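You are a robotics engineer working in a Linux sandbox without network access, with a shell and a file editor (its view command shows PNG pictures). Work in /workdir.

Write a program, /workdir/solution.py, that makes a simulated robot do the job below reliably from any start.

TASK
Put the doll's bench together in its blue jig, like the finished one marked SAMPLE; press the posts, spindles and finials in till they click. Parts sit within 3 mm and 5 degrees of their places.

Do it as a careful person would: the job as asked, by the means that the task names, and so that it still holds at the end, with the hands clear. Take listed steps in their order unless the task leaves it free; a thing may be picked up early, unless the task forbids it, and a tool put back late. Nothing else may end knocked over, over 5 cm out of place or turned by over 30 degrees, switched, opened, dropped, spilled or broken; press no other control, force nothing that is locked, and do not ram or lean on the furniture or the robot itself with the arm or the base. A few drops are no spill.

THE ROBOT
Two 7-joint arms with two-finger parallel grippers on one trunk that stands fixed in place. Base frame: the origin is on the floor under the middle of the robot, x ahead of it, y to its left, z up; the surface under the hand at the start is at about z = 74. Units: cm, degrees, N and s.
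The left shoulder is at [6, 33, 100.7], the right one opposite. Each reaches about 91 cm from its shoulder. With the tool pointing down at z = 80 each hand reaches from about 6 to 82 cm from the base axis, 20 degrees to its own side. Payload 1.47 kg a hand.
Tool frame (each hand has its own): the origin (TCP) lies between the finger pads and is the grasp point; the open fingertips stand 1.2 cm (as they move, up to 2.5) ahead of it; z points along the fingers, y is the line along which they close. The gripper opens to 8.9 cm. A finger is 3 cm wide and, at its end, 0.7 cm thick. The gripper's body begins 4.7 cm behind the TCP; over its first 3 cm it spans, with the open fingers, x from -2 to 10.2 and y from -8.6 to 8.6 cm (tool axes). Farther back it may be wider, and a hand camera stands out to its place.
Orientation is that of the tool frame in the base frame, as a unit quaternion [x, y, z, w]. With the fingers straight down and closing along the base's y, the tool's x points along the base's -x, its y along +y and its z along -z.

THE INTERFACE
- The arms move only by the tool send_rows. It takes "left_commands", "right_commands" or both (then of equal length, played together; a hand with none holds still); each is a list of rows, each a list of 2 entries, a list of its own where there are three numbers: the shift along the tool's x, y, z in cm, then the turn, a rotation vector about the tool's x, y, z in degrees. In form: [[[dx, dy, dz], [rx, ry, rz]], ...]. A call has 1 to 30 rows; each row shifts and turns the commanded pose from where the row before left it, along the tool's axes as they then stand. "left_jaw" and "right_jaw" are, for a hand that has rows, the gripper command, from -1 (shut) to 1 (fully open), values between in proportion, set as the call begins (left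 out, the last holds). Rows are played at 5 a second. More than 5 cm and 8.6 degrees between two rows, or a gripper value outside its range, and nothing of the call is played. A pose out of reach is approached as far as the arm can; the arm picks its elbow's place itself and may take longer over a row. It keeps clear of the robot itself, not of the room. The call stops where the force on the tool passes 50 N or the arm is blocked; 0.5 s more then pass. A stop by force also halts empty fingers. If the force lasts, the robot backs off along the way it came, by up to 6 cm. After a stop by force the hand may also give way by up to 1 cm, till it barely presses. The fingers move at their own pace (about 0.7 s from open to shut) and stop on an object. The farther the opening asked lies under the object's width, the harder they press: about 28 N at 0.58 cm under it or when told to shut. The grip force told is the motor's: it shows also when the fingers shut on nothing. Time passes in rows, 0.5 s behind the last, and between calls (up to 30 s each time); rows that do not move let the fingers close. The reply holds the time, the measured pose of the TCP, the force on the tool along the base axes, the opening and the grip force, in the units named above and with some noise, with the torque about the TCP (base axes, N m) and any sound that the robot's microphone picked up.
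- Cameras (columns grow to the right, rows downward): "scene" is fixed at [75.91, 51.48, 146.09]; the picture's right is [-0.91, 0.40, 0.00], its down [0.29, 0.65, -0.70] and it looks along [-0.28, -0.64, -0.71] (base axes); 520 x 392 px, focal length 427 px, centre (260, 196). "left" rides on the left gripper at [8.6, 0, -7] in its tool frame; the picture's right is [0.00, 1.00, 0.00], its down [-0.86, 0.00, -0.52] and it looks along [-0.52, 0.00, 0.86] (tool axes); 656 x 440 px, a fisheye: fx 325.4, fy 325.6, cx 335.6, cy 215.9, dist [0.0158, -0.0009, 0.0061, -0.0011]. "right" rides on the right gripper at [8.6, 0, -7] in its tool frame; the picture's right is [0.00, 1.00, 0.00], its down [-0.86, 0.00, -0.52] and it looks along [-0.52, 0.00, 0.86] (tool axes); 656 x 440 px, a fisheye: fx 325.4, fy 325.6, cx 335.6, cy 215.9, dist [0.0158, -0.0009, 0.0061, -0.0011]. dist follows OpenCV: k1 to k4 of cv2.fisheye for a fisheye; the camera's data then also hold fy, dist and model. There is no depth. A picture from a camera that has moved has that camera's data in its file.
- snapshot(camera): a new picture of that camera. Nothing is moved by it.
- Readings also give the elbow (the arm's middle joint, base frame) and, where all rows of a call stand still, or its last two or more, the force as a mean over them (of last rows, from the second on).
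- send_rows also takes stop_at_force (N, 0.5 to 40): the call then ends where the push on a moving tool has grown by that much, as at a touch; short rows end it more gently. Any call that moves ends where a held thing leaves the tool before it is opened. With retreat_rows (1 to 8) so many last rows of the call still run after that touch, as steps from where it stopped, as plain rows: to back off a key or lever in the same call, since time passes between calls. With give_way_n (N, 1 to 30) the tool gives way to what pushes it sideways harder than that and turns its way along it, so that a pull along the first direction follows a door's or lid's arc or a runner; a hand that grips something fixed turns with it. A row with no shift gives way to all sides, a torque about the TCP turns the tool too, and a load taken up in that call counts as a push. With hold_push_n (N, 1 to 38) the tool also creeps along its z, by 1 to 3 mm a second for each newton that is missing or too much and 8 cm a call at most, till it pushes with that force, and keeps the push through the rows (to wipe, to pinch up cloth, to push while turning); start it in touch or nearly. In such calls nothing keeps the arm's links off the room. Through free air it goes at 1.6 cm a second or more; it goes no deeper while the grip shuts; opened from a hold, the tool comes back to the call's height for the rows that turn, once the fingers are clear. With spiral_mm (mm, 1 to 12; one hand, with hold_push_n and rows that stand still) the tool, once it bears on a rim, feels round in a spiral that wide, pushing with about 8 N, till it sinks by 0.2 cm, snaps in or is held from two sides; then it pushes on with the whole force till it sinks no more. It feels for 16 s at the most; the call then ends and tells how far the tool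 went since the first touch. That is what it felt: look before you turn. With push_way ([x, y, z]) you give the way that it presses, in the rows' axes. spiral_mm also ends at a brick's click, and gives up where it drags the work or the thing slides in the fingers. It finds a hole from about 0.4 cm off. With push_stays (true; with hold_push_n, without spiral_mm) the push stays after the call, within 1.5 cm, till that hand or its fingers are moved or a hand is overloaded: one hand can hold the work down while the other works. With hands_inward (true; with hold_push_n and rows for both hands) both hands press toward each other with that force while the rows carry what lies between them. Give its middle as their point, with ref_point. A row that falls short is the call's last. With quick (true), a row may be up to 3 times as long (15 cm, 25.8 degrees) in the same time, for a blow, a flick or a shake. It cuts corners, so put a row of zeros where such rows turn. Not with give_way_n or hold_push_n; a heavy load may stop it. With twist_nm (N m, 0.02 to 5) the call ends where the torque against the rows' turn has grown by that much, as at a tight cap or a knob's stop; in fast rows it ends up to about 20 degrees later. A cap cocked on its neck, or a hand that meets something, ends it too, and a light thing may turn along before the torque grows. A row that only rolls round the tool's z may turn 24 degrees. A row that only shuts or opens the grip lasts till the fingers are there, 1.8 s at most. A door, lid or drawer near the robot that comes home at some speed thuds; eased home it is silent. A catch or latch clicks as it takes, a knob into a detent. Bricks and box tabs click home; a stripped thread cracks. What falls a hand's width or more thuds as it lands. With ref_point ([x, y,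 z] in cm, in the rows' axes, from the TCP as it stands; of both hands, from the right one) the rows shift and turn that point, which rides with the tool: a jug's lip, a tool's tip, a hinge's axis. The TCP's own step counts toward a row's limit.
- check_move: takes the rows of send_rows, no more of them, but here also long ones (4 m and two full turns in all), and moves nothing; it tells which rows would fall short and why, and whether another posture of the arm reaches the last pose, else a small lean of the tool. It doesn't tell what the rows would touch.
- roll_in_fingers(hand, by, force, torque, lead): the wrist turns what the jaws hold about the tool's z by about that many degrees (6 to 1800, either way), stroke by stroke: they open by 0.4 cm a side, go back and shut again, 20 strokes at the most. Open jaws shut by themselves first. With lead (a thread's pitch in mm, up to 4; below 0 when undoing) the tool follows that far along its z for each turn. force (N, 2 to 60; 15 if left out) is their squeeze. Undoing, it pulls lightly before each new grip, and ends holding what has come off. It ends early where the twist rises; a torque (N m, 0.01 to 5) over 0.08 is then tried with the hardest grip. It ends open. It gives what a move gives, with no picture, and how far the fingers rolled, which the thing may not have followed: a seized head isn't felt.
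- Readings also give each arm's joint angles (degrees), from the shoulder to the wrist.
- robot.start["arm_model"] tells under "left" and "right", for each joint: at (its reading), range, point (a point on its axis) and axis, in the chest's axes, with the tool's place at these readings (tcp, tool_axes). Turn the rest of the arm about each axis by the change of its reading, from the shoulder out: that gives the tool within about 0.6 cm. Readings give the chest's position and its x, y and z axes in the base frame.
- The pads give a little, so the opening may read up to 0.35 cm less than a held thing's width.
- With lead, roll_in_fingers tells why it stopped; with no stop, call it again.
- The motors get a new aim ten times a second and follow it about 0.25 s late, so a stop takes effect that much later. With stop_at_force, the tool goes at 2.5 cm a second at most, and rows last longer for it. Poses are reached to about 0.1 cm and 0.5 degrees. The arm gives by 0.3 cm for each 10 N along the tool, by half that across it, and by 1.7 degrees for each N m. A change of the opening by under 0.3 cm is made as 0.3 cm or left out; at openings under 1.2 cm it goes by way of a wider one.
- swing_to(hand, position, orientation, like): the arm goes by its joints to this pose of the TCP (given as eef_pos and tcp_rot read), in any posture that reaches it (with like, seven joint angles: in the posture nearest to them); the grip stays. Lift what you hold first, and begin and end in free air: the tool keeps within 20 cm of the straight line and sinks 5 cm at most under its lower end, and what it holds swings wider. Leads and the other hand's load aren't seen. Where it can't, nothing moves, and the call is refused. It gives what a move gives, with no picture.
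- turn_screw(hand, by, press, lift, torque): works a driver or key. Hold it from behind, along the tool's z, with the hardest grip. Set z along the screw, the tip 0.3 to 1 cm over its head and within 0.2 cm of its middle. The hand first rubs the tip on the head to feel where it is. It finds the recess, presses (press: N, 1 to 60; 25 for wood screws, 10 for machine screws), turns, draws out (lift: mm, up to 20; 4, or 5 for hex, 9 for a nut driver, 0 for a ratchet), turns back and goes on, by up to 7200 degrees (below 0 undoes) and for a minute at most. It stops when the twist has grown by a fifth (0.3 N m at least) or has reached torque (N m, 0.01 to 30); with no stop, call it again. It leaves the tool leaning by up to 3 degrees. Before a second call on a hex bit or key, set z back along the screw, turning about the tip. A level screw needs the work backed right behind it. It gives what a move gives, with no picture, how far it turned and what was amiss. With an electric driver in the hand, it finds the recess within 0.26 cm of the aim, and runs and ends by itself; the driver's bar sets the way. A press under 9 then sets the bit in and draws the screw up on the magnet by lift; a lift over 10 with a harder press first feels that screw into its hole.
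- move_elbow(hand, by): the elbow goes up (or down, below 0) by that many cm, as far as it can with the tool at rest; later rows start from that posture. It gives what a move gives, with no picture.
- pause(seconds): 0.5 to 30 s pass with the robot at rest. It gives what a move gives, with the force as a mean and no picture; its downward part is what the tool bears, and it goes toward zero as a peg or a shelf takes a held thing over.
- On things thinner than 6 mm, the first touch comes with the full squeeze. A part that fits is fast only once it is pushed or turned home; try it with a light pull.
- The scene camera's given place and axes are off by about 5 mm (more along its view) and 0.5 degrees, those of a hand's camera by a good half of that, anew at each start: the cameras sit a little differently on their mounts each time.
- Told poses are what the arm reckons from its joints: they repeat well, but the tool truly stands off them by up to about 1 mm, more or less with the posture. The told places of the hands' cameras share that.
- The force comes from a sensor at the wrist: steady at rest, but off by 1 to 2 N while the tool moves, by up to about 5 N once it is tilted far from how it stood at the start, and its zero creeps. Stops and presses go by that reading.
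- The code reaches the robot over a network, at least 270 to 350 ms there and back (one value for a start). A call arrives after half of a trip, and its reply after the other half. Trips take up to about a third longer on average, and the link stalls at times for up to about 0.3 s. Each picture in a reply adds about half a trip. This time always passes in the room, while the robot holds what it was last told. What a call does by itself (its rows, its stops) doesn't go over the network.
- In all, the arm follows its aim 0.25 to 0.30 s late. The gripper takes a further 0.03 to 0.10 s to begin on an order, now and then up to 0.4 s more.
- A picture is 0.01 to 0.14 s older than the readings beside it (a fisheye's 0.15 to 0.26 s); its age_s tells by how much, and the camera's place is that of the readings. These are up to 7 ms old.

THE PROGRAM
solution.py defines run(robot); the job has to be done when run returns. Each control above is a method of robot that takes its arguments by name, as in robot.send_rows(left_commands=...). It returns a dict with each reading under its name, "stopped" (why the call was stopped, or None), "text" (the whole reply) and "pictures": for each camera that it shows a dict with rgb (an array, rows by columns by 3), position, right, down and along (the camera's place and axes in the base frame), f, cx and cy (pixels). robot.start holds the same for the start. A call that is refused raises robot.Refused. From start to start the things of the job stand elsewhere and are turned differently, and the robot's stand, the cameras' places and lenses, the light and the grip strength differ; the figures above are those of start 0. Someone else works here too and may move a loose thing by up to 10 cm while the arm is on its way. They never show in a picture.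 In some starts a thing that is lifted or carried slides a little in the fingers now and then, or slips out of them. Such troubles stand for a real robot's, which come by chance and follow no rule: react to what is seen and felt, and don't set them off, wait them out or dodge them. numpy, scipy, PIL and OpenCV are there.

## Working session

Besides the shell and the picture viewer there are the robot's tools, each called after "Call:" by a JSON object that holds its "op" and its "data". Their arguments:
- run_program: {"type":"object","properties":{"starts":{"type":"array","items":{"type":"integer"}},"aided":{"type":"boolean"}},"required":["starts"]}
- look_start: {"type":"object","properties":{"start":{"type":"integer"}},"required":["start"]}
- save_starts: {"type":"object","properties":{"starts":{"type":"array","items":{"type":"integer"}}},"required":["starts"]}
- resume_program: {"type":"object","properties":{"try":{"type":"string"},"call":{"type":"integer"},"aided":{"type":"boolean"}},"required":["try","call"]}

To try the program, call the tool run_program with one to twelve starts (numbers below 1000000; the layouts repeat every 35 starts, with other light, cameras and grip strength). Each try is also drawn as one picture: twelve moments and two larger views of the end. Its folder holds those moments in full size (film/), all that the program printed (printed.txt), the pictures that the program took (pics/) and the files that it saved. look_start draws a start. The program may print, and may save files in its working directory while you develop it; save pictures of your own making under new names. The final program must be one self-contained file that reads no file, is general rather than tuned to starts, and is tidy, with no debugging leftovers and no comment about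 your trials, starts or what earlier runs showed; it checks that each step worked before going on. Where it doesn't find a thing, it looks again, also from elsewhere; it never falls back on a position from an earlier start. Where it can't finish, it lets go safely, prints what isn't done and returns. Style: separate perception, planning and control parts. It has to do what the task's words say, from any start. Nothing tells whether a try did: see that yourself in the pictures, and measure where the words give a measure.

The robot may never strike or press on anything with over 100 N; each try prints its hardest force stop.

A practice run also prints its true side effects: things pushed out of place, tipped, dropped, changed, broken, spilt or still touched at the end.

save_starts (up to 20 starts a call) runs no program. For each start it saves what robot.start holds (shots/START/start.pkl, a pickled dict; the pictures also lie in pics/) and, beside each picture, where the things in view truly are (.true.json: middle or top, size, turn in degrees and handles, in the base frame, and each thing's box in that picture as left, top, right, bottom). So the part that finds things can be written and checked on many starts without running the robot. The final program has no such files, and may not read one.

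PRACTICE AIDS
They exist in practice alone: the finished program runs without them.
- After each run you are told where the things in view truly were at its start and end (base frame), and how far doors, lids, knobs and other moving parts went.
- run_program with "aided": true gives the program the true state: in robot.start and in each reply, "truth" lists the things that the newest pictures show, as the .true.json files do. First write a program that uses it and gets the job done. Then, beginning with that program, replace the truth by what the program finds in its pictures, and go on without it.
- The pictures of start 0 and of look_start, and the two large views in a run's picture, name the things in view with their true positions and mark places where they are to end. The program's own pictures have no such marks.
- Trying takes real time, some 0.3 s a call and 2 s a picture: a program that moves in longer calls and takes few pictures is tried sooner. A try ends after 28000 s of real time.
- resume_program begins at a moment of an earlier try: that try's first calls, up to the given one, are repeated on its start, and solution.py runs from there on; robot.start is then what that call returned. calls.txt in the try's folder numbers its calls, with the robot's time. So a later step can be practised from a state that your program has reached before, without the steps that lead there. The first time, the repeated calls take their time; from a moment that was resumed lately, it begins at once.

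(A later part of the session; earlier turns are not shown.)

```bash
cd /workdir && ls && wc -l src/*.py && cat build.sh && cat src/b3_find.py
```

```text
__pycache__
bak
build.sh
dev
pics
runs
shots
solution.py
src
start0
view
   144 src/a_geo.py
   250 src/b1_view.py
   199 src/b2_fit.py
   319 src/b3_find.py
   312 src/c1_plan.py
   202 src/c2_grasp.py
   272 src/c3_scene.py
   228 src/d_ctl.py
   227 src/e1_look.py
   311 src/e2_job.py
  2464 total
#!/bin/bash
# usage: build.sh [python line to append]   (development build with tracing)
cd /workdir; cat src/[a-e]*.py dev/trace.py > solution.py; echo "$1" >> solution.py; python3 -m py_compile solution.py; python3 -m pyflakes solution.py 2>/dev/null | head


# ======================================================================================
# Perception: finding the things on the table
# ======================================================================================

TABLE_TOP, MAT_THICKNESS, MAT_RIM = 74.0, 1.0, 0.5
SAMPLE_BOXES = [([0, 0, -1.0], [13.2, 5.2, 1.6]), ([0, 0, 10.0], [11.7, 3.1, 10.0]),
                ([0, -4.8, 0.5], [6.0, 0.6, 1.9])]      # middles and half sizes
CELL = 0.3
AREA = np.array([[26.0, -62.0], [106.0, 62.0]])     # the part of the table that is searched
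FAR_SIDE = Solid(pose([110, 0, TABLE_TOP]), np.array([20, 100, 23]))    # till the sample is found
LEVELS = (0.4, -0.4, 1.4, 2.4, 4.0, 10.4)   # over the mat: on it, on the table, on other things


class Overview:
    """What a set of views shows on level planes above the table."""

    def __init__(self, views, blockers=()):
        self.views, self.blockers = views, list(blockers)
        self.layers, self.masks = {}, {}
        self.grid = np.stack(np.meshgrid(*[np.arange(*ends, CELL) for ends in AREA.T]), -1)
        self.known, self.tops = [], np.zeros(self.grid.shape[:2])   # what is explained, and how high it is
        self.take(blockers)

    def points(self, height):
        return np.dstack([self.grid, np.full(self.tops.shape, height)])

    def layer(self, height):
        """For each view, on a coarser grid: where the plane at this height shows in it, and how well."""
        if height not in self.layers:
            points = self.points(height)[1::3, 1::3]
            self.layers[height] = [np.float32(np.dstack([
                view.project(points),
                view.shows(points, self.blockers) * np.clip(4 * unit(view.eye - points)[..., 2] - 2, 0.01, 1)]))
                for view in self.views]
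        return self.layers[height]

    def mask(self, view, materials):
        """From 0 to 255, how well each pixel of a view suits one of the materials."""
        key = view, np.array(materials).tobytes()
        if key not in self.masks:
            tints = view.tints(view.image)
            self.masks[key] = np.uint8(255 * np.max([likeness(tints, material) for material in materials], 0))
        return self.masks[key]

    def votes(self, height, materials, lighter=False):
        """For each view and cell: how well it shows one of the materials, and how much the view counts."""
        for view, coarse in zip(self.views, self.layer(height)):
            *pixels, weight = cv2.split(cv2.resize(coarse, self.tops.shape[::-1]))
            like = cv2.remap(self.mask(view, materials), *pixels, cv2.INTER_LINEAR) / np.float32(255)
            if lighter:
                green = cv2.remap(view.image, *pixels, cv2.INTER_LINEAR, borderMode=cv2.BORDER_REPLICATE)[..., 1]
                like *= np.clip(cv2.morphologyEx(np.log(green + 6), cv2.MORPH_TOPHAT, np.ones((6, 6))) / 0.12 - 0.2, 0, 1)
            yield like, weight

    def share(self, height, *materials, lighter=False):
        """For each free cell, the share of the views that show one of the materials there."""
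        votes, total = sum(np.array([like * weight, weight]) for like, weight in self.votes(height, materials, lighter))
        return (self.tops + 0.3 < height) * votes / (total + np.float32(0.02))

    def bodies(self, heights, material, width):
        """The points of each body of at most this width that three or more views show in the material."""
        brush, filled = np.ones((int(width / CELL),) * 2), []
        for height in heights:
            votes, total = sum(np.array([like, np.ones_like(like)]) * (weight > 0.009)
                               for like, weight in self.votes(height, [material]))
            filled.append(cv2.morphologyEx(votes / (total + 1), cv2.MORPH_TOPHAT, brush) > 0.68)
        numbers = label(filled, np.ones((3, 3, 3)))[0]
        for number in np.flatnonzero(np.bincount(numbers.ravel()) > 25)[1:]:
            levels, rows, columns = np.nonzero(numbers == number)
            yield np.column_stack([self.grid[rows, columns], heights[levels]])

    def take(self, solids, margin=0.0):
        """Notes things that have been explained."""
        self.known += solids
        for solid in solids:
            middle = solid.frame[2, 3]
            top = middle + np.abs(solid.frame[2, :3]) @ solid.half + solid.radius
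            self.tops = np.maximum(self.tops, top * (solid.distances(self.points(middle)) < margin))

    def tops_under(self, points, ceiling):
        """Heights of the known things under the points, but for those that reach the ceiling."""
        cells = np.clip(np.rint((points[:, :2] - AREA[0]) / CELL), 0, np.array(self.tops.shape[::-1]) - 1)
        tops = self.tops[tuple(cells.astype(int).T[::-1])]
        return tops * (tops < ceiling)

    def matches(self, shares, length, width, least):
        """Places (position, yaw) where a patch of this size stands out by at least so much."""
        reach = int((max(length, width) / 2 + 2) / CELL)
        offsets = np.stack(np.meshgrid(*[np.arange(-reach, reach + 1) * CELL] * 2), -1)
        yaws = np.arange(0, 180, np.clip(60 * width / length, 4, 30)) if length > width else [0]
        scores = []
        for yaw in yaws:
            beyond = np.abs(offsets @ turn(Z * yaw)[:2, :2]) - [length / 2, width / 2]
            inside, ring = beyond.max(-1) < 0, np.abs(beyond.max(-1) - 0.9) < 0.4
            ends = ring & (beyond[..., 1] < 0)
            kernel = inside / inside.sum() - 0.55 * ring / ring.sum() - 0.45 * ends / ends.sum()
            scores.append(cv2.filter2D(shares, -1, kernel))
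        best, which = np.max(scores, 0), np.argmax(scores, 0)
        peaks = map(tuple, np.argwhere((best > least) & (best == cv2.dilate(best, np.ones((9, 9))))))
        return [(self.grid[peak], yaws[which[peak]]) for peak in sorted(peaks, key=lambda p: -best[p])[:16]]

    def patches(self, mask, least_width, low, high):
        """Boxes between two heights round the patches of a mask, long in x, the largest first."""
        brush = np.ones((int(least_width / CELL),) * 2)
        mask = cv2.morphologyEx(np.uint8(mask), cv2.MORPH_OPEN, brush)
        outlines = cv2.findContours(mask, cv2.RETR_EXTERNAL, cv2.CHAIN_APPROX_SIMPLE)[0]
        for outline in sorted(outlines, key=cv2.contourArea, reverse=True):
            middle, size, yaw = cv2.minAreaRect(outline)
            frame = pose([*AREA[0] + CELL * np.array(middle), (low + high) / 2],
                         turn(Z * (yaw + 90 * (size[1] > size[0]))))
            yield Solid(frame, np.array([*CELL * (np.sort(size)[::-1] + 1), high - low]) / 2)

    def views_of(self, position):
        """The best few views of a place, all from one camera."""
        views = sorted(self.views, key=lambda view: np.linalg.norm(view.eye - position)
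                       - 100 * view.shows(position[None], self.blockers)[0])
        return [view for view in views if view.camera is views[0].camera][:3]


def balance(views):
    """Learns a camera's colour cast from the mat, the greenest thing on the table."""
    points = Overview(views).points(TABLE_TOP)[::3, ::3].reshape(-1, 3)
    colours = np.vstack([view.colours(view.project(points[view.shows(points)])) for view in views])
    tints = views[0].tints(colours[(colours[:, 1] > 50) & (colours[:, 0] < 200)])
    middle = np.median(tints[tints[:, 1] < np.percentile(tints[:, 1], 10)], 0)
    for _ in range(4):
        middle = np.median(tints[np.linalg.norm(tints - middle, axis=1) < 0.09], 0)
    views[0].camera.mat_tint = views[0].camera.mat_tint + middle


@dataclass
class Room:
    """What lies under and round the parts."""
    mat: Solid
    fixtures: list      # the sample, beginning with its board, and the racks

    @property
    def sample(self):
        """All the space over the sample's board."""
        return replace(self.fixtures[0], half=self.fixtures[0].half + 18 * Z)

    @property
    def mat_top(self):
        return self.mat.frame[2, 3] + self.mat.half[2]

    def floor(self, points):
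        """Height of the mat or the table under the points."""
        level = np.asarray(points) * [1, 1, 0] + Z * self.mat.frame[2, 3]
        return self.mat_top - MAT_THICKNESS * (self.mat.distances(level) > 0)

    def solids(self, sunk=0.0):
        """The mat and the table, which may be taken as lying lower, and what stands fixed."""
        table = Solid(pose([70, 0, self.mat_top - MAT_THICKNESS - 5]), np.array([50, 100, 5]))
        return [replace(floor, frame=shifted(floor.frame, -sunk * Z))
                for floor in (table, self.mat)] + self.fixtures


def lying_guesses(shape, position, yaw, floor):
    """The ways in which a shape may lie at this place, as low as an uneven floor lets it."""
    frame, flat = pose([*position[:2], 0], turn(Z * yaw)), isinstance(shape, Block)
    for rotation, length, width, height in shape.lies():
        spots = np.array(list(product(*np.linspace(-0.5, 0.5, 15) * [[length], [width * flat]], [0])))
        heights = floor(place(frame, spots))
        plane = linprog(Z, -spots - Z, -heights, bounds=[(-1, 1), (-flat, flat), (0, None)]).x
        rest = frame @ pose(Z * plane[2], turn_onto(Z, [*-plane[:2], 1])) @ pose(Z * height / 2)
        twist = [7, 1.5 + 15 / length] if np.ptp(heights) else [1.5, 1]
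        yield Guess(shape, rest @ pose(rotation @ -shape.middle, rotation), [0.4, 0.3, 0.2],
                    [*twist, 45 / length + 1], rest[:3, :3], shape.middle)


def stands(part):
    return isinstance(part.shape, Lathe) and part.frame[2, 2] > 0.7


def overturned(part):
    return isinstance(part.shape, Block) and part.frame[2, 2] < 0.7


def best_of(guesses, views, blockers=(), lead=0.0):
    """Fits rival guesses; returns the one best borne out, the first having a lead in support."""
    guesses = list(guesses)
    for guess in guesses:
        fit([guess], views, blockers)
    return max(guesses, key=lambda guess: guess.evidence + lead * guess.seen * (guess is guesses[0]))


def kind_of_rod(points, views):
    """The kind of rod whose colour shows at these points."""
    tints = np.vstack([view.tints(view.colours(view.project(points)))[view.shows(points)] for view in views])
    if not len(tints):
        return None
    return min(RODS, key=lambda rod: np.linalg.norm(rod.tint - np.median(tints, 0)))


def find_bench(overview, group, height, last=None):
    """A jig or bench whose frame is at this height, or None.

    Its back faces away from the robot, or the way it did in the last frame.
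    """
    back, frames = (X, []) if last is None else (last[:3, 1], [last])
    for shape, own in group.members:
        if shape in (JIG, SEAT):
            shares = overview.share(height + own[2, 3] + shape.half[2], shape.material)
            for position, yaw in overview.matches(shares, *2 * shape.half[:2], 0.15)[:5]:
                frames.append(pose([*position, height], turn(Z * (yaw + 180 * (heading(yaw + 90) @ back < 0)))))
    guesses = [Guess(group, frame, [0.7, 0.7, 0.3], [0.5, 0.5, 2]) for frame in frames]
    for guess in guesses:
        fit([guess], overview.views_of(guess.middle + 4 * Z))
        if guess.support > 0.7:
            break
    return max((guess for guess in guesses if guess.support > 0.4), key=lambda guess: guess.evidence, default=None)


def find_room(overview, jig, finished):
    """The mat under the jig, and the sample, which is like the finished group, with board and sign."""
    mat_top = jig.frame[2, 3] - JIG.half[2]
    green = np.uint8(overview.share(mat_top, GREEN, BLUE) > 0.6)
    green = cv2.morphologyEx(cv2.medianBlur(green, 7), cv2.MORPH_CLOSE, np.ones((21, 21)))
    mat = next(overview.patches(green, 5, mat_top - 3, mat_top), None)
    sample = find_bench(overview, finished, mat_top + 1.3)
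    fixtures = [Solid(sample.frame @ pose(middle), np.array(half))
                for middle, half in SAMPLE_BOXES] if sample else [FAR_SIDE]
    return mat and Room(replace(mat, half=mat.half + [MAT_RIM, MAT_RIM, 0]), fixtures)


def find_racks(overview, room, parts):
    """Solids for the racks on the mat, in which these parts may stand."""
    standing = np.array([part.middle for part in parts if stands(part)]).reshape(-1, 3)
    grey = overview.share(room.mat_top + 1.0, GREY) > 0.45
    grey &= room.mat.distances(overview.points(room.mat_top - 1.5)) < -1.45
    grey &= cv2.dilate(overview.tops, np.ones((5, 5))) == 0
    for middle in standing:
        grey |= norm(overview.grid - middle[:2]) < 1.4
    grey = cv2.morphologyEx(cv2.medianBlur(np.uint8(grey), 5), cv2.MORPH_CLOSE, np.ones((13, 13)))
    for patch in overview.patches(grey, 1.3, room.mat_top, room.mat_top + 1.6):
        shape = min(RACKS, key=lambda rack: abs(rack.half[0] - patch.half[0]))
        rods = standing[patch.distances(standing) < 4]
        frame = shifted(patch.frame, (shape.half[2] - 0.8) * Z)
        if abs(shape.half[0] - patch.half[0]) > 1.0:
            yield patch
        elif len(rods) > 1 and norm((rods.mean(0) - frame[:3, 3])[:2]) < 1.5:
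            along = np.linalg.svd(rods - rods.mean(0))[2][0]
            yield shape.solids(pose([*rods.mean(0)[:2], frame[2, 3]], turn(Z * bearing(along))), 0.15)[0]
        else:
            rack = Guess(shape, frame, [0.25, 0.25, 0.05], [0.1, 0.1, 1])
            fit([rack], overview.views_of(rack.middle))
            yield rack.solids(0.15)[0] if rack.support > 0.3 else patch


def standing_proposals(overview, room, shape):
    """For each place where a rod of this shape may stand, a guess at it."""
    shares = np.min([overview.share(room.mat_top + up, BROWN, PALE) for up in (2.4, 4.0, 5.5, 7.0)], 0)
    for position, _ in overview.matches(shares, 0.9, 0.9, 0.3):
        points = [*position, room.mat_top] + np.linspace(2.4, 7.4, 6)[:, None] * Z
        if kind_of_rod(points, overview.views_of(points[2])) is shape:
            yield [Guess(shape, pose([*position, room.mat_top + 0.1]), [0.25, 0.25, 0.1], 0.7)]


def lying_proposals(overview, room, shape):
    """For each place where the shape may lie or lean, the rival guesses at how it does."""
    if isinstance(shape, Block):
        materials, patch, rise, skews = [BROWN], (*2 * shape.half[:2], 0.45), 1.0, [0]
    elif shape is FINIAL:
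        materials, patch, rise, skews = [BROWN, DUSKY], (2.2, 1.2, 0.35), 0.0, [-30, 0, 30, 90]
    else:
        materials, patch, rise, skews = [shape.material], (shape.length, 1.1, 0.33), 0.0, [0]
    for level, material in product(room.mat_top + rise + np.array(LEVELS), materials):
        def uneven(points):
            return np.maximum(room.floor(points), overview.tops_under(points, level + 1.8))

        for position, yaw in overview.matches(overview.share(level, material, lighter=shape is SPINDLE), *patch):
            points = [*position, level] + np.linspace(-3, 3, 7)[:, None] * heading(yaw)
            if shape not in RODS or kind_of_rod(points, overview.views_of(points[3])) is shape:
                guesses = {guess.frame.round(1).tobytes(): guess for floor in (uneven, room.floor) for skew in skews
                           for guess in lying_guesses(shape, position, yaw + skew, floor)}
                yield [guess for guess in guesses.values() if abs(guess.middle[2] - level) < 1.7 - 0.5 * (not rise)]


def leaning_proposals(overview, room, shape):
    """For each body of the shape's colour and length that is left over, guesses at how it stands or leans."""
    rest = Overview(overview.views, [replace(solid, radius=solid.radius + 0.2) for solid in overview.known])
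    rest.masks = overview.masks
    rotation, length, width, _ = shape.lies()[0]
    for points in rest.bodies(room.mat_top + np.arange(0.6, 20, 1.1), shape.material, width + 3):
        along = np.linalg.svd(points - points.mean(0), full_matrices=False)[2][0]
        low, high = np.percentile((points - points.mean(0)) @ along, [1, 99])
        middle = points.mean(0) + along * (low + high) / 2
        if 0.45 < (high - low) / length < 1.4 and (shape not in RODS or kind_of_rod(
                middle + np.linspace(-2, 2, 7)[:, None] * along, rest.views_of(middle)) is shape):
            turns = [turn_onto(X, way * along) @ turn(X * roll) for way in (1, -1)
                     for roll in range(0, 360, 30 if isinstance(shape, Block) else 360)]
            yield [Guess(shape, pose(middle, own @ rotation) @ pose(-shape.middle), [0.9, 0.35, 0.35],
                         [12, 45 / length, 45 / length], own, shape.middle) for own in turns]


def find_parts(overview, room, wanted, last=()):
    """Up to the wanted number of loose parts of each shape, sought first where they last were."""
    def enough(shape):
        return sum(part.shape is shape and part.support > 0.6 for part in found) >= wanted[shape]

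    found = [Guess(part.shape, part.frame, 0.2, 1.5, pivot=part.shape.middle) for part in last]
    found = [part for part in found if best_of([part], overview.views_of(part.middle), overview.blockers).borne_out(0.72)]
    overview.take([room.sample] + [solid for part in found for solid in part.solids()], 0.5)
    searches = [*product((SEAT, RAIL), [lying_proposals]), *product(RODS, [standing_proposals]),
                *product((*RODS, FINIAL), [lying_proposals]), *product((SEAT, RAIL, *RODS), [leaning_proposals])]
    for shape, proposals in searches:
        for guesses in () if enough(shape) else proposals(overview, room, shape):
            guesses = [guess for guess in guesses
                       if min(solid.distances(guess.middle) for solid in overview.known) > 0.1]
            guess = guesses and best_of(guesses, overview.views_of(guesses[0].middle), overview.known)
            if guess and guess.borne_out(0.47):
                found.append(guess)
                overview.take(guess.solids(), 0.5)
                if enough(shape):
                    break
    found.sort(key=lambda part: -part.support)
    return [part for shape in wanted for part in [own for own in found if own.shape is shape][:wanted[shape]]]
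```

```bash
cd /workdir && cat src/a_geo.py src/b1_view.py
```

```text
"""Assembles the doll's bench in its jig: legs, seat, posts, spindles, crest rail, finials.

The file has five parts: geometry, perception, planning, control and the job itself.
Lengths are in cm, angles in degrees, and poses are 4 x 4 matrices in the base frame.
"""
from collections import Counter
from dataclasses import dataclass, field, replace
from functools import lru_cache
from itertools import product
from typing import NamedTuple

import cv2
import numpy as np
from scipy.linalg import block_diag
from scipy.ndimage import grey_dilation, label, maximum_filter1d
from scipy.optimize import linear_sum_assignment, linprog
from scipy.spatial.transform import Rotation

# ======================================================================================
# Geometry
# ======================================================================================

X, Y, Z = np.eye(3)


def norm(v):
    return np.sqrt(np.einsum("...i,...i", v, v))


def largest(v):
    """The largest of the three components."""
    return np.maximum(np.maximum(v[..., 0], v[..., 1]), v[..., 2])


def unit(v):
    v = np.asarray(v, float)
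    return v / np.maximum(norm(v), 1e-12)[..., None]


def turn(vector):
    """Rotation matrix of a rotation vector in degrees."""
    return Rotation.from_rotvec(np.asarray(vector, float), degrees=True).as_matrix()


def turn_vector(rotation):
    return Rotation.from_matrix(rotation).as_rotvec(degrees=True)


def pose(position=(0, 0, 0), rotation=np.eye(3)):
    frame = np.eye(4)
    frame[:3, :3], frame[:3, 3] = rotation, position
    return frame


def inverse(frame):
    return pose(-frame[:3, :3].T @ frame[:3, 3], frame[:3, :3].T)


def place(frame, points):
    """Points given in a frame, expressed in that frame's parent."""
    return np.asarray(points, float) @ frame[:3, :3].T + frame[:3, 3]


def shifted(frame, by):
    return pose(frame[:3, 3] + by, frame[:3, :3])


def heading(angle):
    return np.array([np.cos(np.radians(angle)), np.sin(np.radians(angle)), 0.0])


def bearing(vector):
    return np.degrees(np.arctan2(vector[1], vector[0]))


def angle_between(a, b):
    return np.degrees(np.arccos(np.clip(unit(a) @ unit(b), -1, 1)))


def turn_onto(a, b):
    """The smallest rotation that takes direction a to direction b."""
    axis = np.cross(a, b)
    if np.linalg.norm(axis) < 1e-9:
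        axis = np.cross(a, X if abs(unit(a)[0]) < 0.9 else Y)
    return turn(unit(axis) * angle_between(a, b))


def axes_from(y, z):
    """Rotation whose second and third columns are y and z."""
    z = unit(z)
    y = unit(y - (y @ z) * z)
    return np.column_stack([np.cross(y, z), y, z])


def distance(a, b):
    """How far two poses lie apart: (cm, degrees)."""
    return (np.linalg.norm(a[:3, 3] - b[:3, 3]),
            np.linalg.norm(turn_vector(a[:3, :3].T @ b[:3, :3])))


def turn_angles(poses, frame):
    """By how many degrees each of the poses is turned from the frame."""
    return np.degrees(Rotation.from_matrix(poses[:, :3, :3] @ frame[:3, :3].T).magnitude())


def between(a, b, step=4.5, step_angle=7.5):
    """Evenly spaced poses from a (left out) to b."""
    span, angle = distance(a, b)
    count = max(1, int(np.ceil(max(span / step, angle / step_angle))))
    swing = turn_vector(a[:3, :3].T @ b[:3, :3])
    return [pose(a[:3, 3] + (b[:3, 3] - a[:3, 3]) * t, a[:3, :3] @ turn(swing * t))
            for t in np.arange(1, count + 1) / count]


def pointing(azimuth, lean=0.0):
    """Tool rotation with level jaws: fingers lean towards the azimuth, camera behind them."""
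    return turn(Z * azimuth) @ turn(-Y * lean) @ np.diag([-1.0, 1.0, -1.0])


@dataclass
class Solid:
    """An obstacle: a box with half sizes, swollen by a radius."""
    frame: np.ndarray
    half: np.ndarray
    radius: float = 0.0

    @staticmethod
    def capsule(a, b, radius):
        return Solid(pose((a + b) / 2, turn_onto(Z, b - a)), Z * np.linalg.norm(b - a) / 2, radius)

    def distances(self, points):
        excess = np.abs((points - self.frame[:3, 3]) @ self.frame[:3, :3]) - self.half
        return norm(np.maximum(excess, 0)) + np.minimum(largest(excess), 0) - self.radius

    def hides(self, eye, points):
        """Which of the points lie behind this solid, seen from the eye."""
        start, rays = (eye - self.frame[:3, 3]) @ self.frame[:3, :3], (points - eye) @ self.frame[:3, :3]
        rays = np.where(np.abs(rays) < 1e-9, 1e-9, rays)
        half = self.half + 0.9 * self.radius
        one, other = (half - start) / rays, (-half - start) / rays
        enter, leave = largest(np.minimum(one, other)), -largest(-np.maximum(one, other))
        return (enter < leave) & (enter < 0.99) & (leave > 0)


# ======================================================================================
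# Perception: pictures and shapes
# ======================================================================================

OUTLINE, CREASE, RIM = range(3)


# Materials: least and most warmth (red over blue), and least and most pinkness (both over green),
# counted from the tint of the mat.
BROWN = np.array([0.39, 3.0, -0.3, 1.0])
DUSKY = np.array([0.27, 3.0, -0.1, 1.0])
PALE = np.array([0.14, 0.8, -0.1, 0.5])
BLUE = np.array([-3.0, -0.13, -0.1, 1.0])
GREEN = np.array([-0.15, 0.12, -0.2, 0.16])
GREY = np.array([-0.1, 0.14, 0.05, 0.3])
DRAB = np.array([-0.3, 0.3, -0.2, 0.5])


def likeness(tints, material):
    """From 0 to 1, how well the tints suit the material."""
    inside = np.minimum(tints - material[..., 0::2], material[..., 1::2] - tints)
    fits = np.clip(0.5 + inside / 0.1, 0, 1)
    return fits[..., 0] * fits[..., 1]


@dataclass
class Camera:
    """What has been learnt about a hand's camera."""
    mount: np.ndarray = field(default_factory=pose)     # its true place, in its told frame
    mat_tint: np.ndarray = field(default_factory=lambda: np.zeros(2))


class View:
    """A picture from a hand's fisheye camera, and where it was taken."""

    def __init__(self, picture, camera, blockers=()):
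        axes = np.array([picture["right"], picture["down"], picture["along"]], float).T
        self.told = pose(picture["position"], Rotation.from_matrix(axes).as_matrix())
        self.camera, self.blockers = camera, list(blockers)
        self.correction = pose()    # how far the arm stood off its told place
        self.slack = (0.0, 0.0)     # by how much (cm, degrees) a fit may correct that
        self.focal = np.array([picture["f"], picture["fy"]], float)
        self.centre = np.array([picture["cx"], picture["cy"]], float)
        self.distortion = [*picture["dist"][::-1], 1.0]
        self.image = cv2.GaussianBlur(picture["rgb"].astype(np.float32), (0, 0), 0.6)

    @property
    def frame(self):
        return self.correction @ self.told @ self.camera.mount

    @property
    def eye(self):
        return self.frame[:3, 3]

    def project(self, points):
        local = place(inverse(self.frame), points)
        aside = np.maximum(norm(local[..., :2]), 1e-9)
        angle = np.arctan2(aside, local[..., 2])
        scale = angle * np.polyval(self.distortion, angle ** 2) / aside
        return local[..., :2] * scale[..., None] * self.focal + self.centre

    def shows(self, points, blockers=()):
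        """Which of the points lie within the picture and in the open."""
        pixels = self.project(points)
        seen = ((pixels > 4) & (pixels < np.array(self.image.shape[1::-1]) - 5)).all(-1)
        seen &= norm(pixels - self.centre) < 335
        eye, inside, hidden = self.eye, points[seen], np.zeros(seen.sum(), bool)
        rays = unit(inside - eye)
        for solid in [*self.blockers, *blockers]:
            offset = solid.frame[:3, 3] - eye
            near = offset @ offset - (rays @ offset) ** 2 < (norm(solid.half + solid.radius)) ** 2
            if near.any():
                hidden[near] |= solid.hides(eye, inside[near])
        seen[seen] = ~hidden
        return seen

    def colours(self, pixels):
        flat = pixels.reshape(len(pixels), -1, 2).astype(np.float32)
        found = cv2.remap(self.image, flat, None, cv2.INTER_LINEAR, borderMode=cv2.BORDER_REPLICATE)
        return found.reshape(*pixels.shape[:-1], 3)

    def tints(self, colours):
        """Warmth and pinkness of colours, whatever their brightness and the camera's cast."""
        tints = np.log(colours + 6.0) @ np.float32([[1, 1], [0, -2], [-1, 1]]) - self.camera.mat_tint
        glare = (colours[..., :1] > 238) | (colours[..., :1] + colours[..., 1:2] > 450)
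        return np.where(glare, np.maximum(tints, [0.25, 0.1]), tints)   # only wood is that bright


class Edges(NamedTuple):
    """Points on the edges of a shape, as they show from some place."""
    points: np.ndarray
    directions: np.ndarray
    outward: np.ndarray
    kinds: np.ndarray
    materials: np.ndarray

    @staticmethod
    def of(pieces, material):
        """From pieces (points, direction, outward side, kind)."""
        vectors = [np.vstack([np.broadcast_to(piece[k], piece[0].shape) for piece in pieces])
                   for k in range(3)]
        kinds = np.concatenate([[piece[3]] * len(piece[0]) for piece in pieces])
        return Edges(*vectors, kinds, np.tile(material, (len(kinds), 1)))

    def only(self, which):
        return Edges(*(column[which] for column in self))

    def placed(self, frame):
        return self._replace(points=place(frame, self.points), outward=self.outward @ frame[:3, :3].T,
                             directions=self.directions @ frame[:3, :3].T)


@lru_cache(maxsize=400)
def edges_from(shape, eye):
    return shape.edges(np.array(eye))


def edges_of(shape, frame, eye):
    """The edges of a shape in this frame that show from about where the eye is."""
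    return edges_from(shape, tuple(np.round(2 * place(inverse(frame), eye)) / 2 + 0.01)).placed(frame)


class Block:
    """A box about its middle, with round holes (x, y, radius) in its top and bottom."""

    def __init__(self, name, size, material, top=(), bottom=()):
        self.name, self.half, self.material = name, np.array(size) / 2, material
        self.middle = np.zeros(3)
        self.top, self.bottom = (np.array(holes, float).reshape(-1, 3) for holes in (top, bottom))

    def solids(self, frame, margin=0.0):
        return [Solid(frame, self.half, margin)]

    def lies(self):
        """The ways in which it may lie along x: (rotation, length, width, height)."""
        span, width, height = 2 * self.half
        ways = [(turn(Z * yaw) @ turn(X * roll), span, width, height)
                for roll in (0, 180) for yaw in ((0, 180) if self.top[:, 1].sum() else (0,))]
        return ways + [(turn(X * roll), span, height, width) for roll in (90, -90) if height > width]

    def edges(self, eye):
        found = []
        for a, b, c in ((0, 1, 2), (1, 2, 0), (2, 0, 1)):
            along, first, second = np.eye(3)[[a, b, c]]
            count = int(2.2 * (2 * self.half[a]) ** 0.85) + 3
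            spots = np.linspace(0.15 - self.half[a], self.half[a] - 0.15, count)[:, None]
            for one, other in ((1, 1), (1, -1), (-1, 1), (-1, -1)):
                corner = one * first * self.half[b] + other * second * self.half[c]
                facing = np.array([one * first, other * second]) @ unit(eye - corner)
                if facing.max() > 0 and (facing.min() < 0 or facing.min() > 0.15):
                    found.append((corner + spots * along, along, one * first + other * second,
                                  CREASE if facing.min() > 0 else OUTLINE))
        ring = np.array([heading(angle) for angle in range(0, 360, 24)])
        for side, holes in ((1, self.top), (-1, self.bottom)):
            for x, y, radius in holes:
                middle = np.array([x, y, side * self.half[2]])
                if side * unit(eye - middle)[2] > 0.25:
                    found.append((middle + radius * ring, np.cross(Z, ring), -ring, RIM))
        return Edges.of(found, self.material)


class Lathe:
    """A turned part along z from its lower tip, given by (height, radius) pairs."""

    def __init__(self, name, profile, material, tint):
        self.name, self.profile = name, np.array(profile, float)
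        self.material, self.tint = material, np.array(tint)
        self.length, self.radius = self.profile.max(0)
        self.middle = Z * self.length / 2

    def solids(self, frame, margin=0.0):
        half = np.array([0, 0, self.length / 2 - 0.6 * self.radius])
        return [Solid(frame @ pose(self.middle), half, self.radius + margin)]

    def lies(self):
        return [(turn(Z * yaw) @ turn(Y * 90), self.length, 2 * self.radius, 2 * self.radius)
                for yaw in (0, 180)]

    def radius_at(self, heights):
        return np.interp(heights, *self.profile.T, left=0, right=0)

    def edges(self, eye):
        corners = np.vstack([[0, 0], self.profile, [self.length, 0]])
        slopes = unit(np.diff(corners, axis=0))     # (up, out) along each piece of the profile
        away, towards = np.hypot(*eye[:2]), np.arctan2(eye[1], eye[0])
        found = []
        for start, end, (up, out) in zip(corners, corners[1:], slopes):
            cosine = (start[1] - out * (start[0] - eye[2]) / max(up, 1e-6)) / max(away, 1e-6)
            count = int(np.linalg.norm(end - start) / 0.16 + 0.5)
            if abs(cosine) < 1 and count:
                spots = start + (end - start) * (np.arange(count)[:, None] + 0.5) / count
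                for side in (-1, 1):
                    radial = heading(np.degrees(towards + side * np.arccos(cosine)))
                    found.append((spots[:, :1] * Z + spots[:, 1:] * radial, up * Z + out * radial,
                                  up * radial - out * Z, OUTLINE))
        angles = towards + np.radians(np.arange(6, 360, 12))
        ring = np.column_stack([np.cos(angles), np.sin(angles), 0 * angles])
        for (height, radius), before, after in zip(self.profile, slopes, slopes[1:]):
            points = height * Z + radius * ring
            normals = [up * ring - out * Z for up, out in (before, after)]
            grazed = np.prod([((eye - points) * normal).sum(1) for normal in normals], 0) < 0
            found.append((points[grazed], np.cross(Z, ring[grazed]), sum(normals)[grazed], OUTLINE))
        edges = Edges.of(found, self.material)
        beside = edges.points + 0.03 * unit(edges.outward)
        rays = beside[:, None] + unit(beside - eye)[:, None] * np.linspace(-6, 6, 121)[:, None]
        return edges.only((np.hypot(rays[..., 0], rays[..., 1]) >= self.radius_at(rays[..., 2])).all(1))


class Group:
    """Shapes that stand at fixed places to one another, given as (shape, frame) pairs."""

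    def __init__(self, members):
        self.members, self.middle = members, np.zeros(3)

    def solids(self, frame, margin=0.0):
        return [solid for shape, own in self.members for solid in shape.solids(frame @ own, margin)]

    def edges(self, eye):
        solids, found = self.solids(pose()), []
        for (shape, frame), own in zip(self.members, solids):
            edges = edges_of(shape, frame, eye)
            hidden = [solid.hides(eye, edges.points) for solid in solids if solid is not own]
            found.append(edges.only(~np.any(hidden, 0)) if hidden else edges)
        return Edges(*map(np.concatenate, zip(*found)))


LEG_SPOTS = [(x, y) for x in (-8, 8) for y in (-1.8, 1.8)]
BACK_SPOTS = [(x, 0.43 if abs(x) == 10 else 0.33) for x in (-10, -6.6, -3.3, 0, 3.3, 6.6, 10)]
JIG = Block("jig", (24, 9, 3.4), BLUE, top=[(x, y, 0.615) for x, y in LEG_SPOTS])
SEAT = Block("seat", (23, 5.8, 1.6), BROWN, top=[(x, 1.9, radius) for x, radius in BACK_SPOTS],
             bottom=[(x, y, 0.41) for x, y in LEG_SPOTS])
RAIL = Block("crest rail", (22.6, 1.6, 2.6), BROWN, top=[(-10, 0, 0.32), (10, 0, 0.32)],
             bottom=[(x, 0, radius) for x, radius in BACK_SPOTS])
LEG = Lathe("leg", [
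    (0, 0.41), (0.19, 0.59), (3.28, 0.6), (3.29, 0.65), (3.49, 0.75), (3.81, 0.59), (5.0, 0.75),
    (5.84, 0.81), (6.38, 0.73), (6.84, 0.6), (7.12, 0.78), (7.8, 0.76), (7.81, 0.4), (8.72, 0.39),
    (8.9, 0.22)], BROWN, (0.91, 0.11))
POST = Lathe("post", [
    (0, 0.28), (0.17, 0.44), (1.04, 0.45), (1.05, 0.74), (1.34, 0.75), (1.8, 0.6), (2.12, 0.69),
    (2.44, 0.74), (5.32, 0.73), (5.76, 0.6), (6.07, 0.56), (6.44, 0.73), (6.83, 0.55), (8.04, 0.7),
    (8.05, 0.44), (8.73, 0.44), (8.9, 0.3)], BROWN, (0.85, 0.31))
SPINDLE = Lathe("spindle", [
    (0, 0.19), (0.13, 0.34), (1.04, 0.35), (1.05, 0.59), (1.4, 0.6), (1.66, 0.54), (2.15, 0.6),
    (4.41, 0.6), (5.01, 0.45), (5.34, 0.52), (5.68, 0.42), (8.0, 0.35), (8.76, 0.35), (8.9, 0.22)],
    PALE, (0.27, 0.19))
FINIAL = Lathe("finial", [
    (0, 0.2), (0.15, 0.35), (0.79, 0.35), (0.8, 0.68), (1.04, 0.68), (1.18, 0.63), (1.5, 0.74),
    (1.9, 0.77), (2.3, 0.74), (2.78, 0.51), (3.0, 0.15)], DUSKY, (0.52, 0.28))
RODS = (LEG, POST, SPINDLE)
RACKS = [Block("rack", size, DRAB) for size in ((8.1, 2.05, 1.15), (16.2, 2.5, 1.5), (19.6, 2.05, 1.15))]
```

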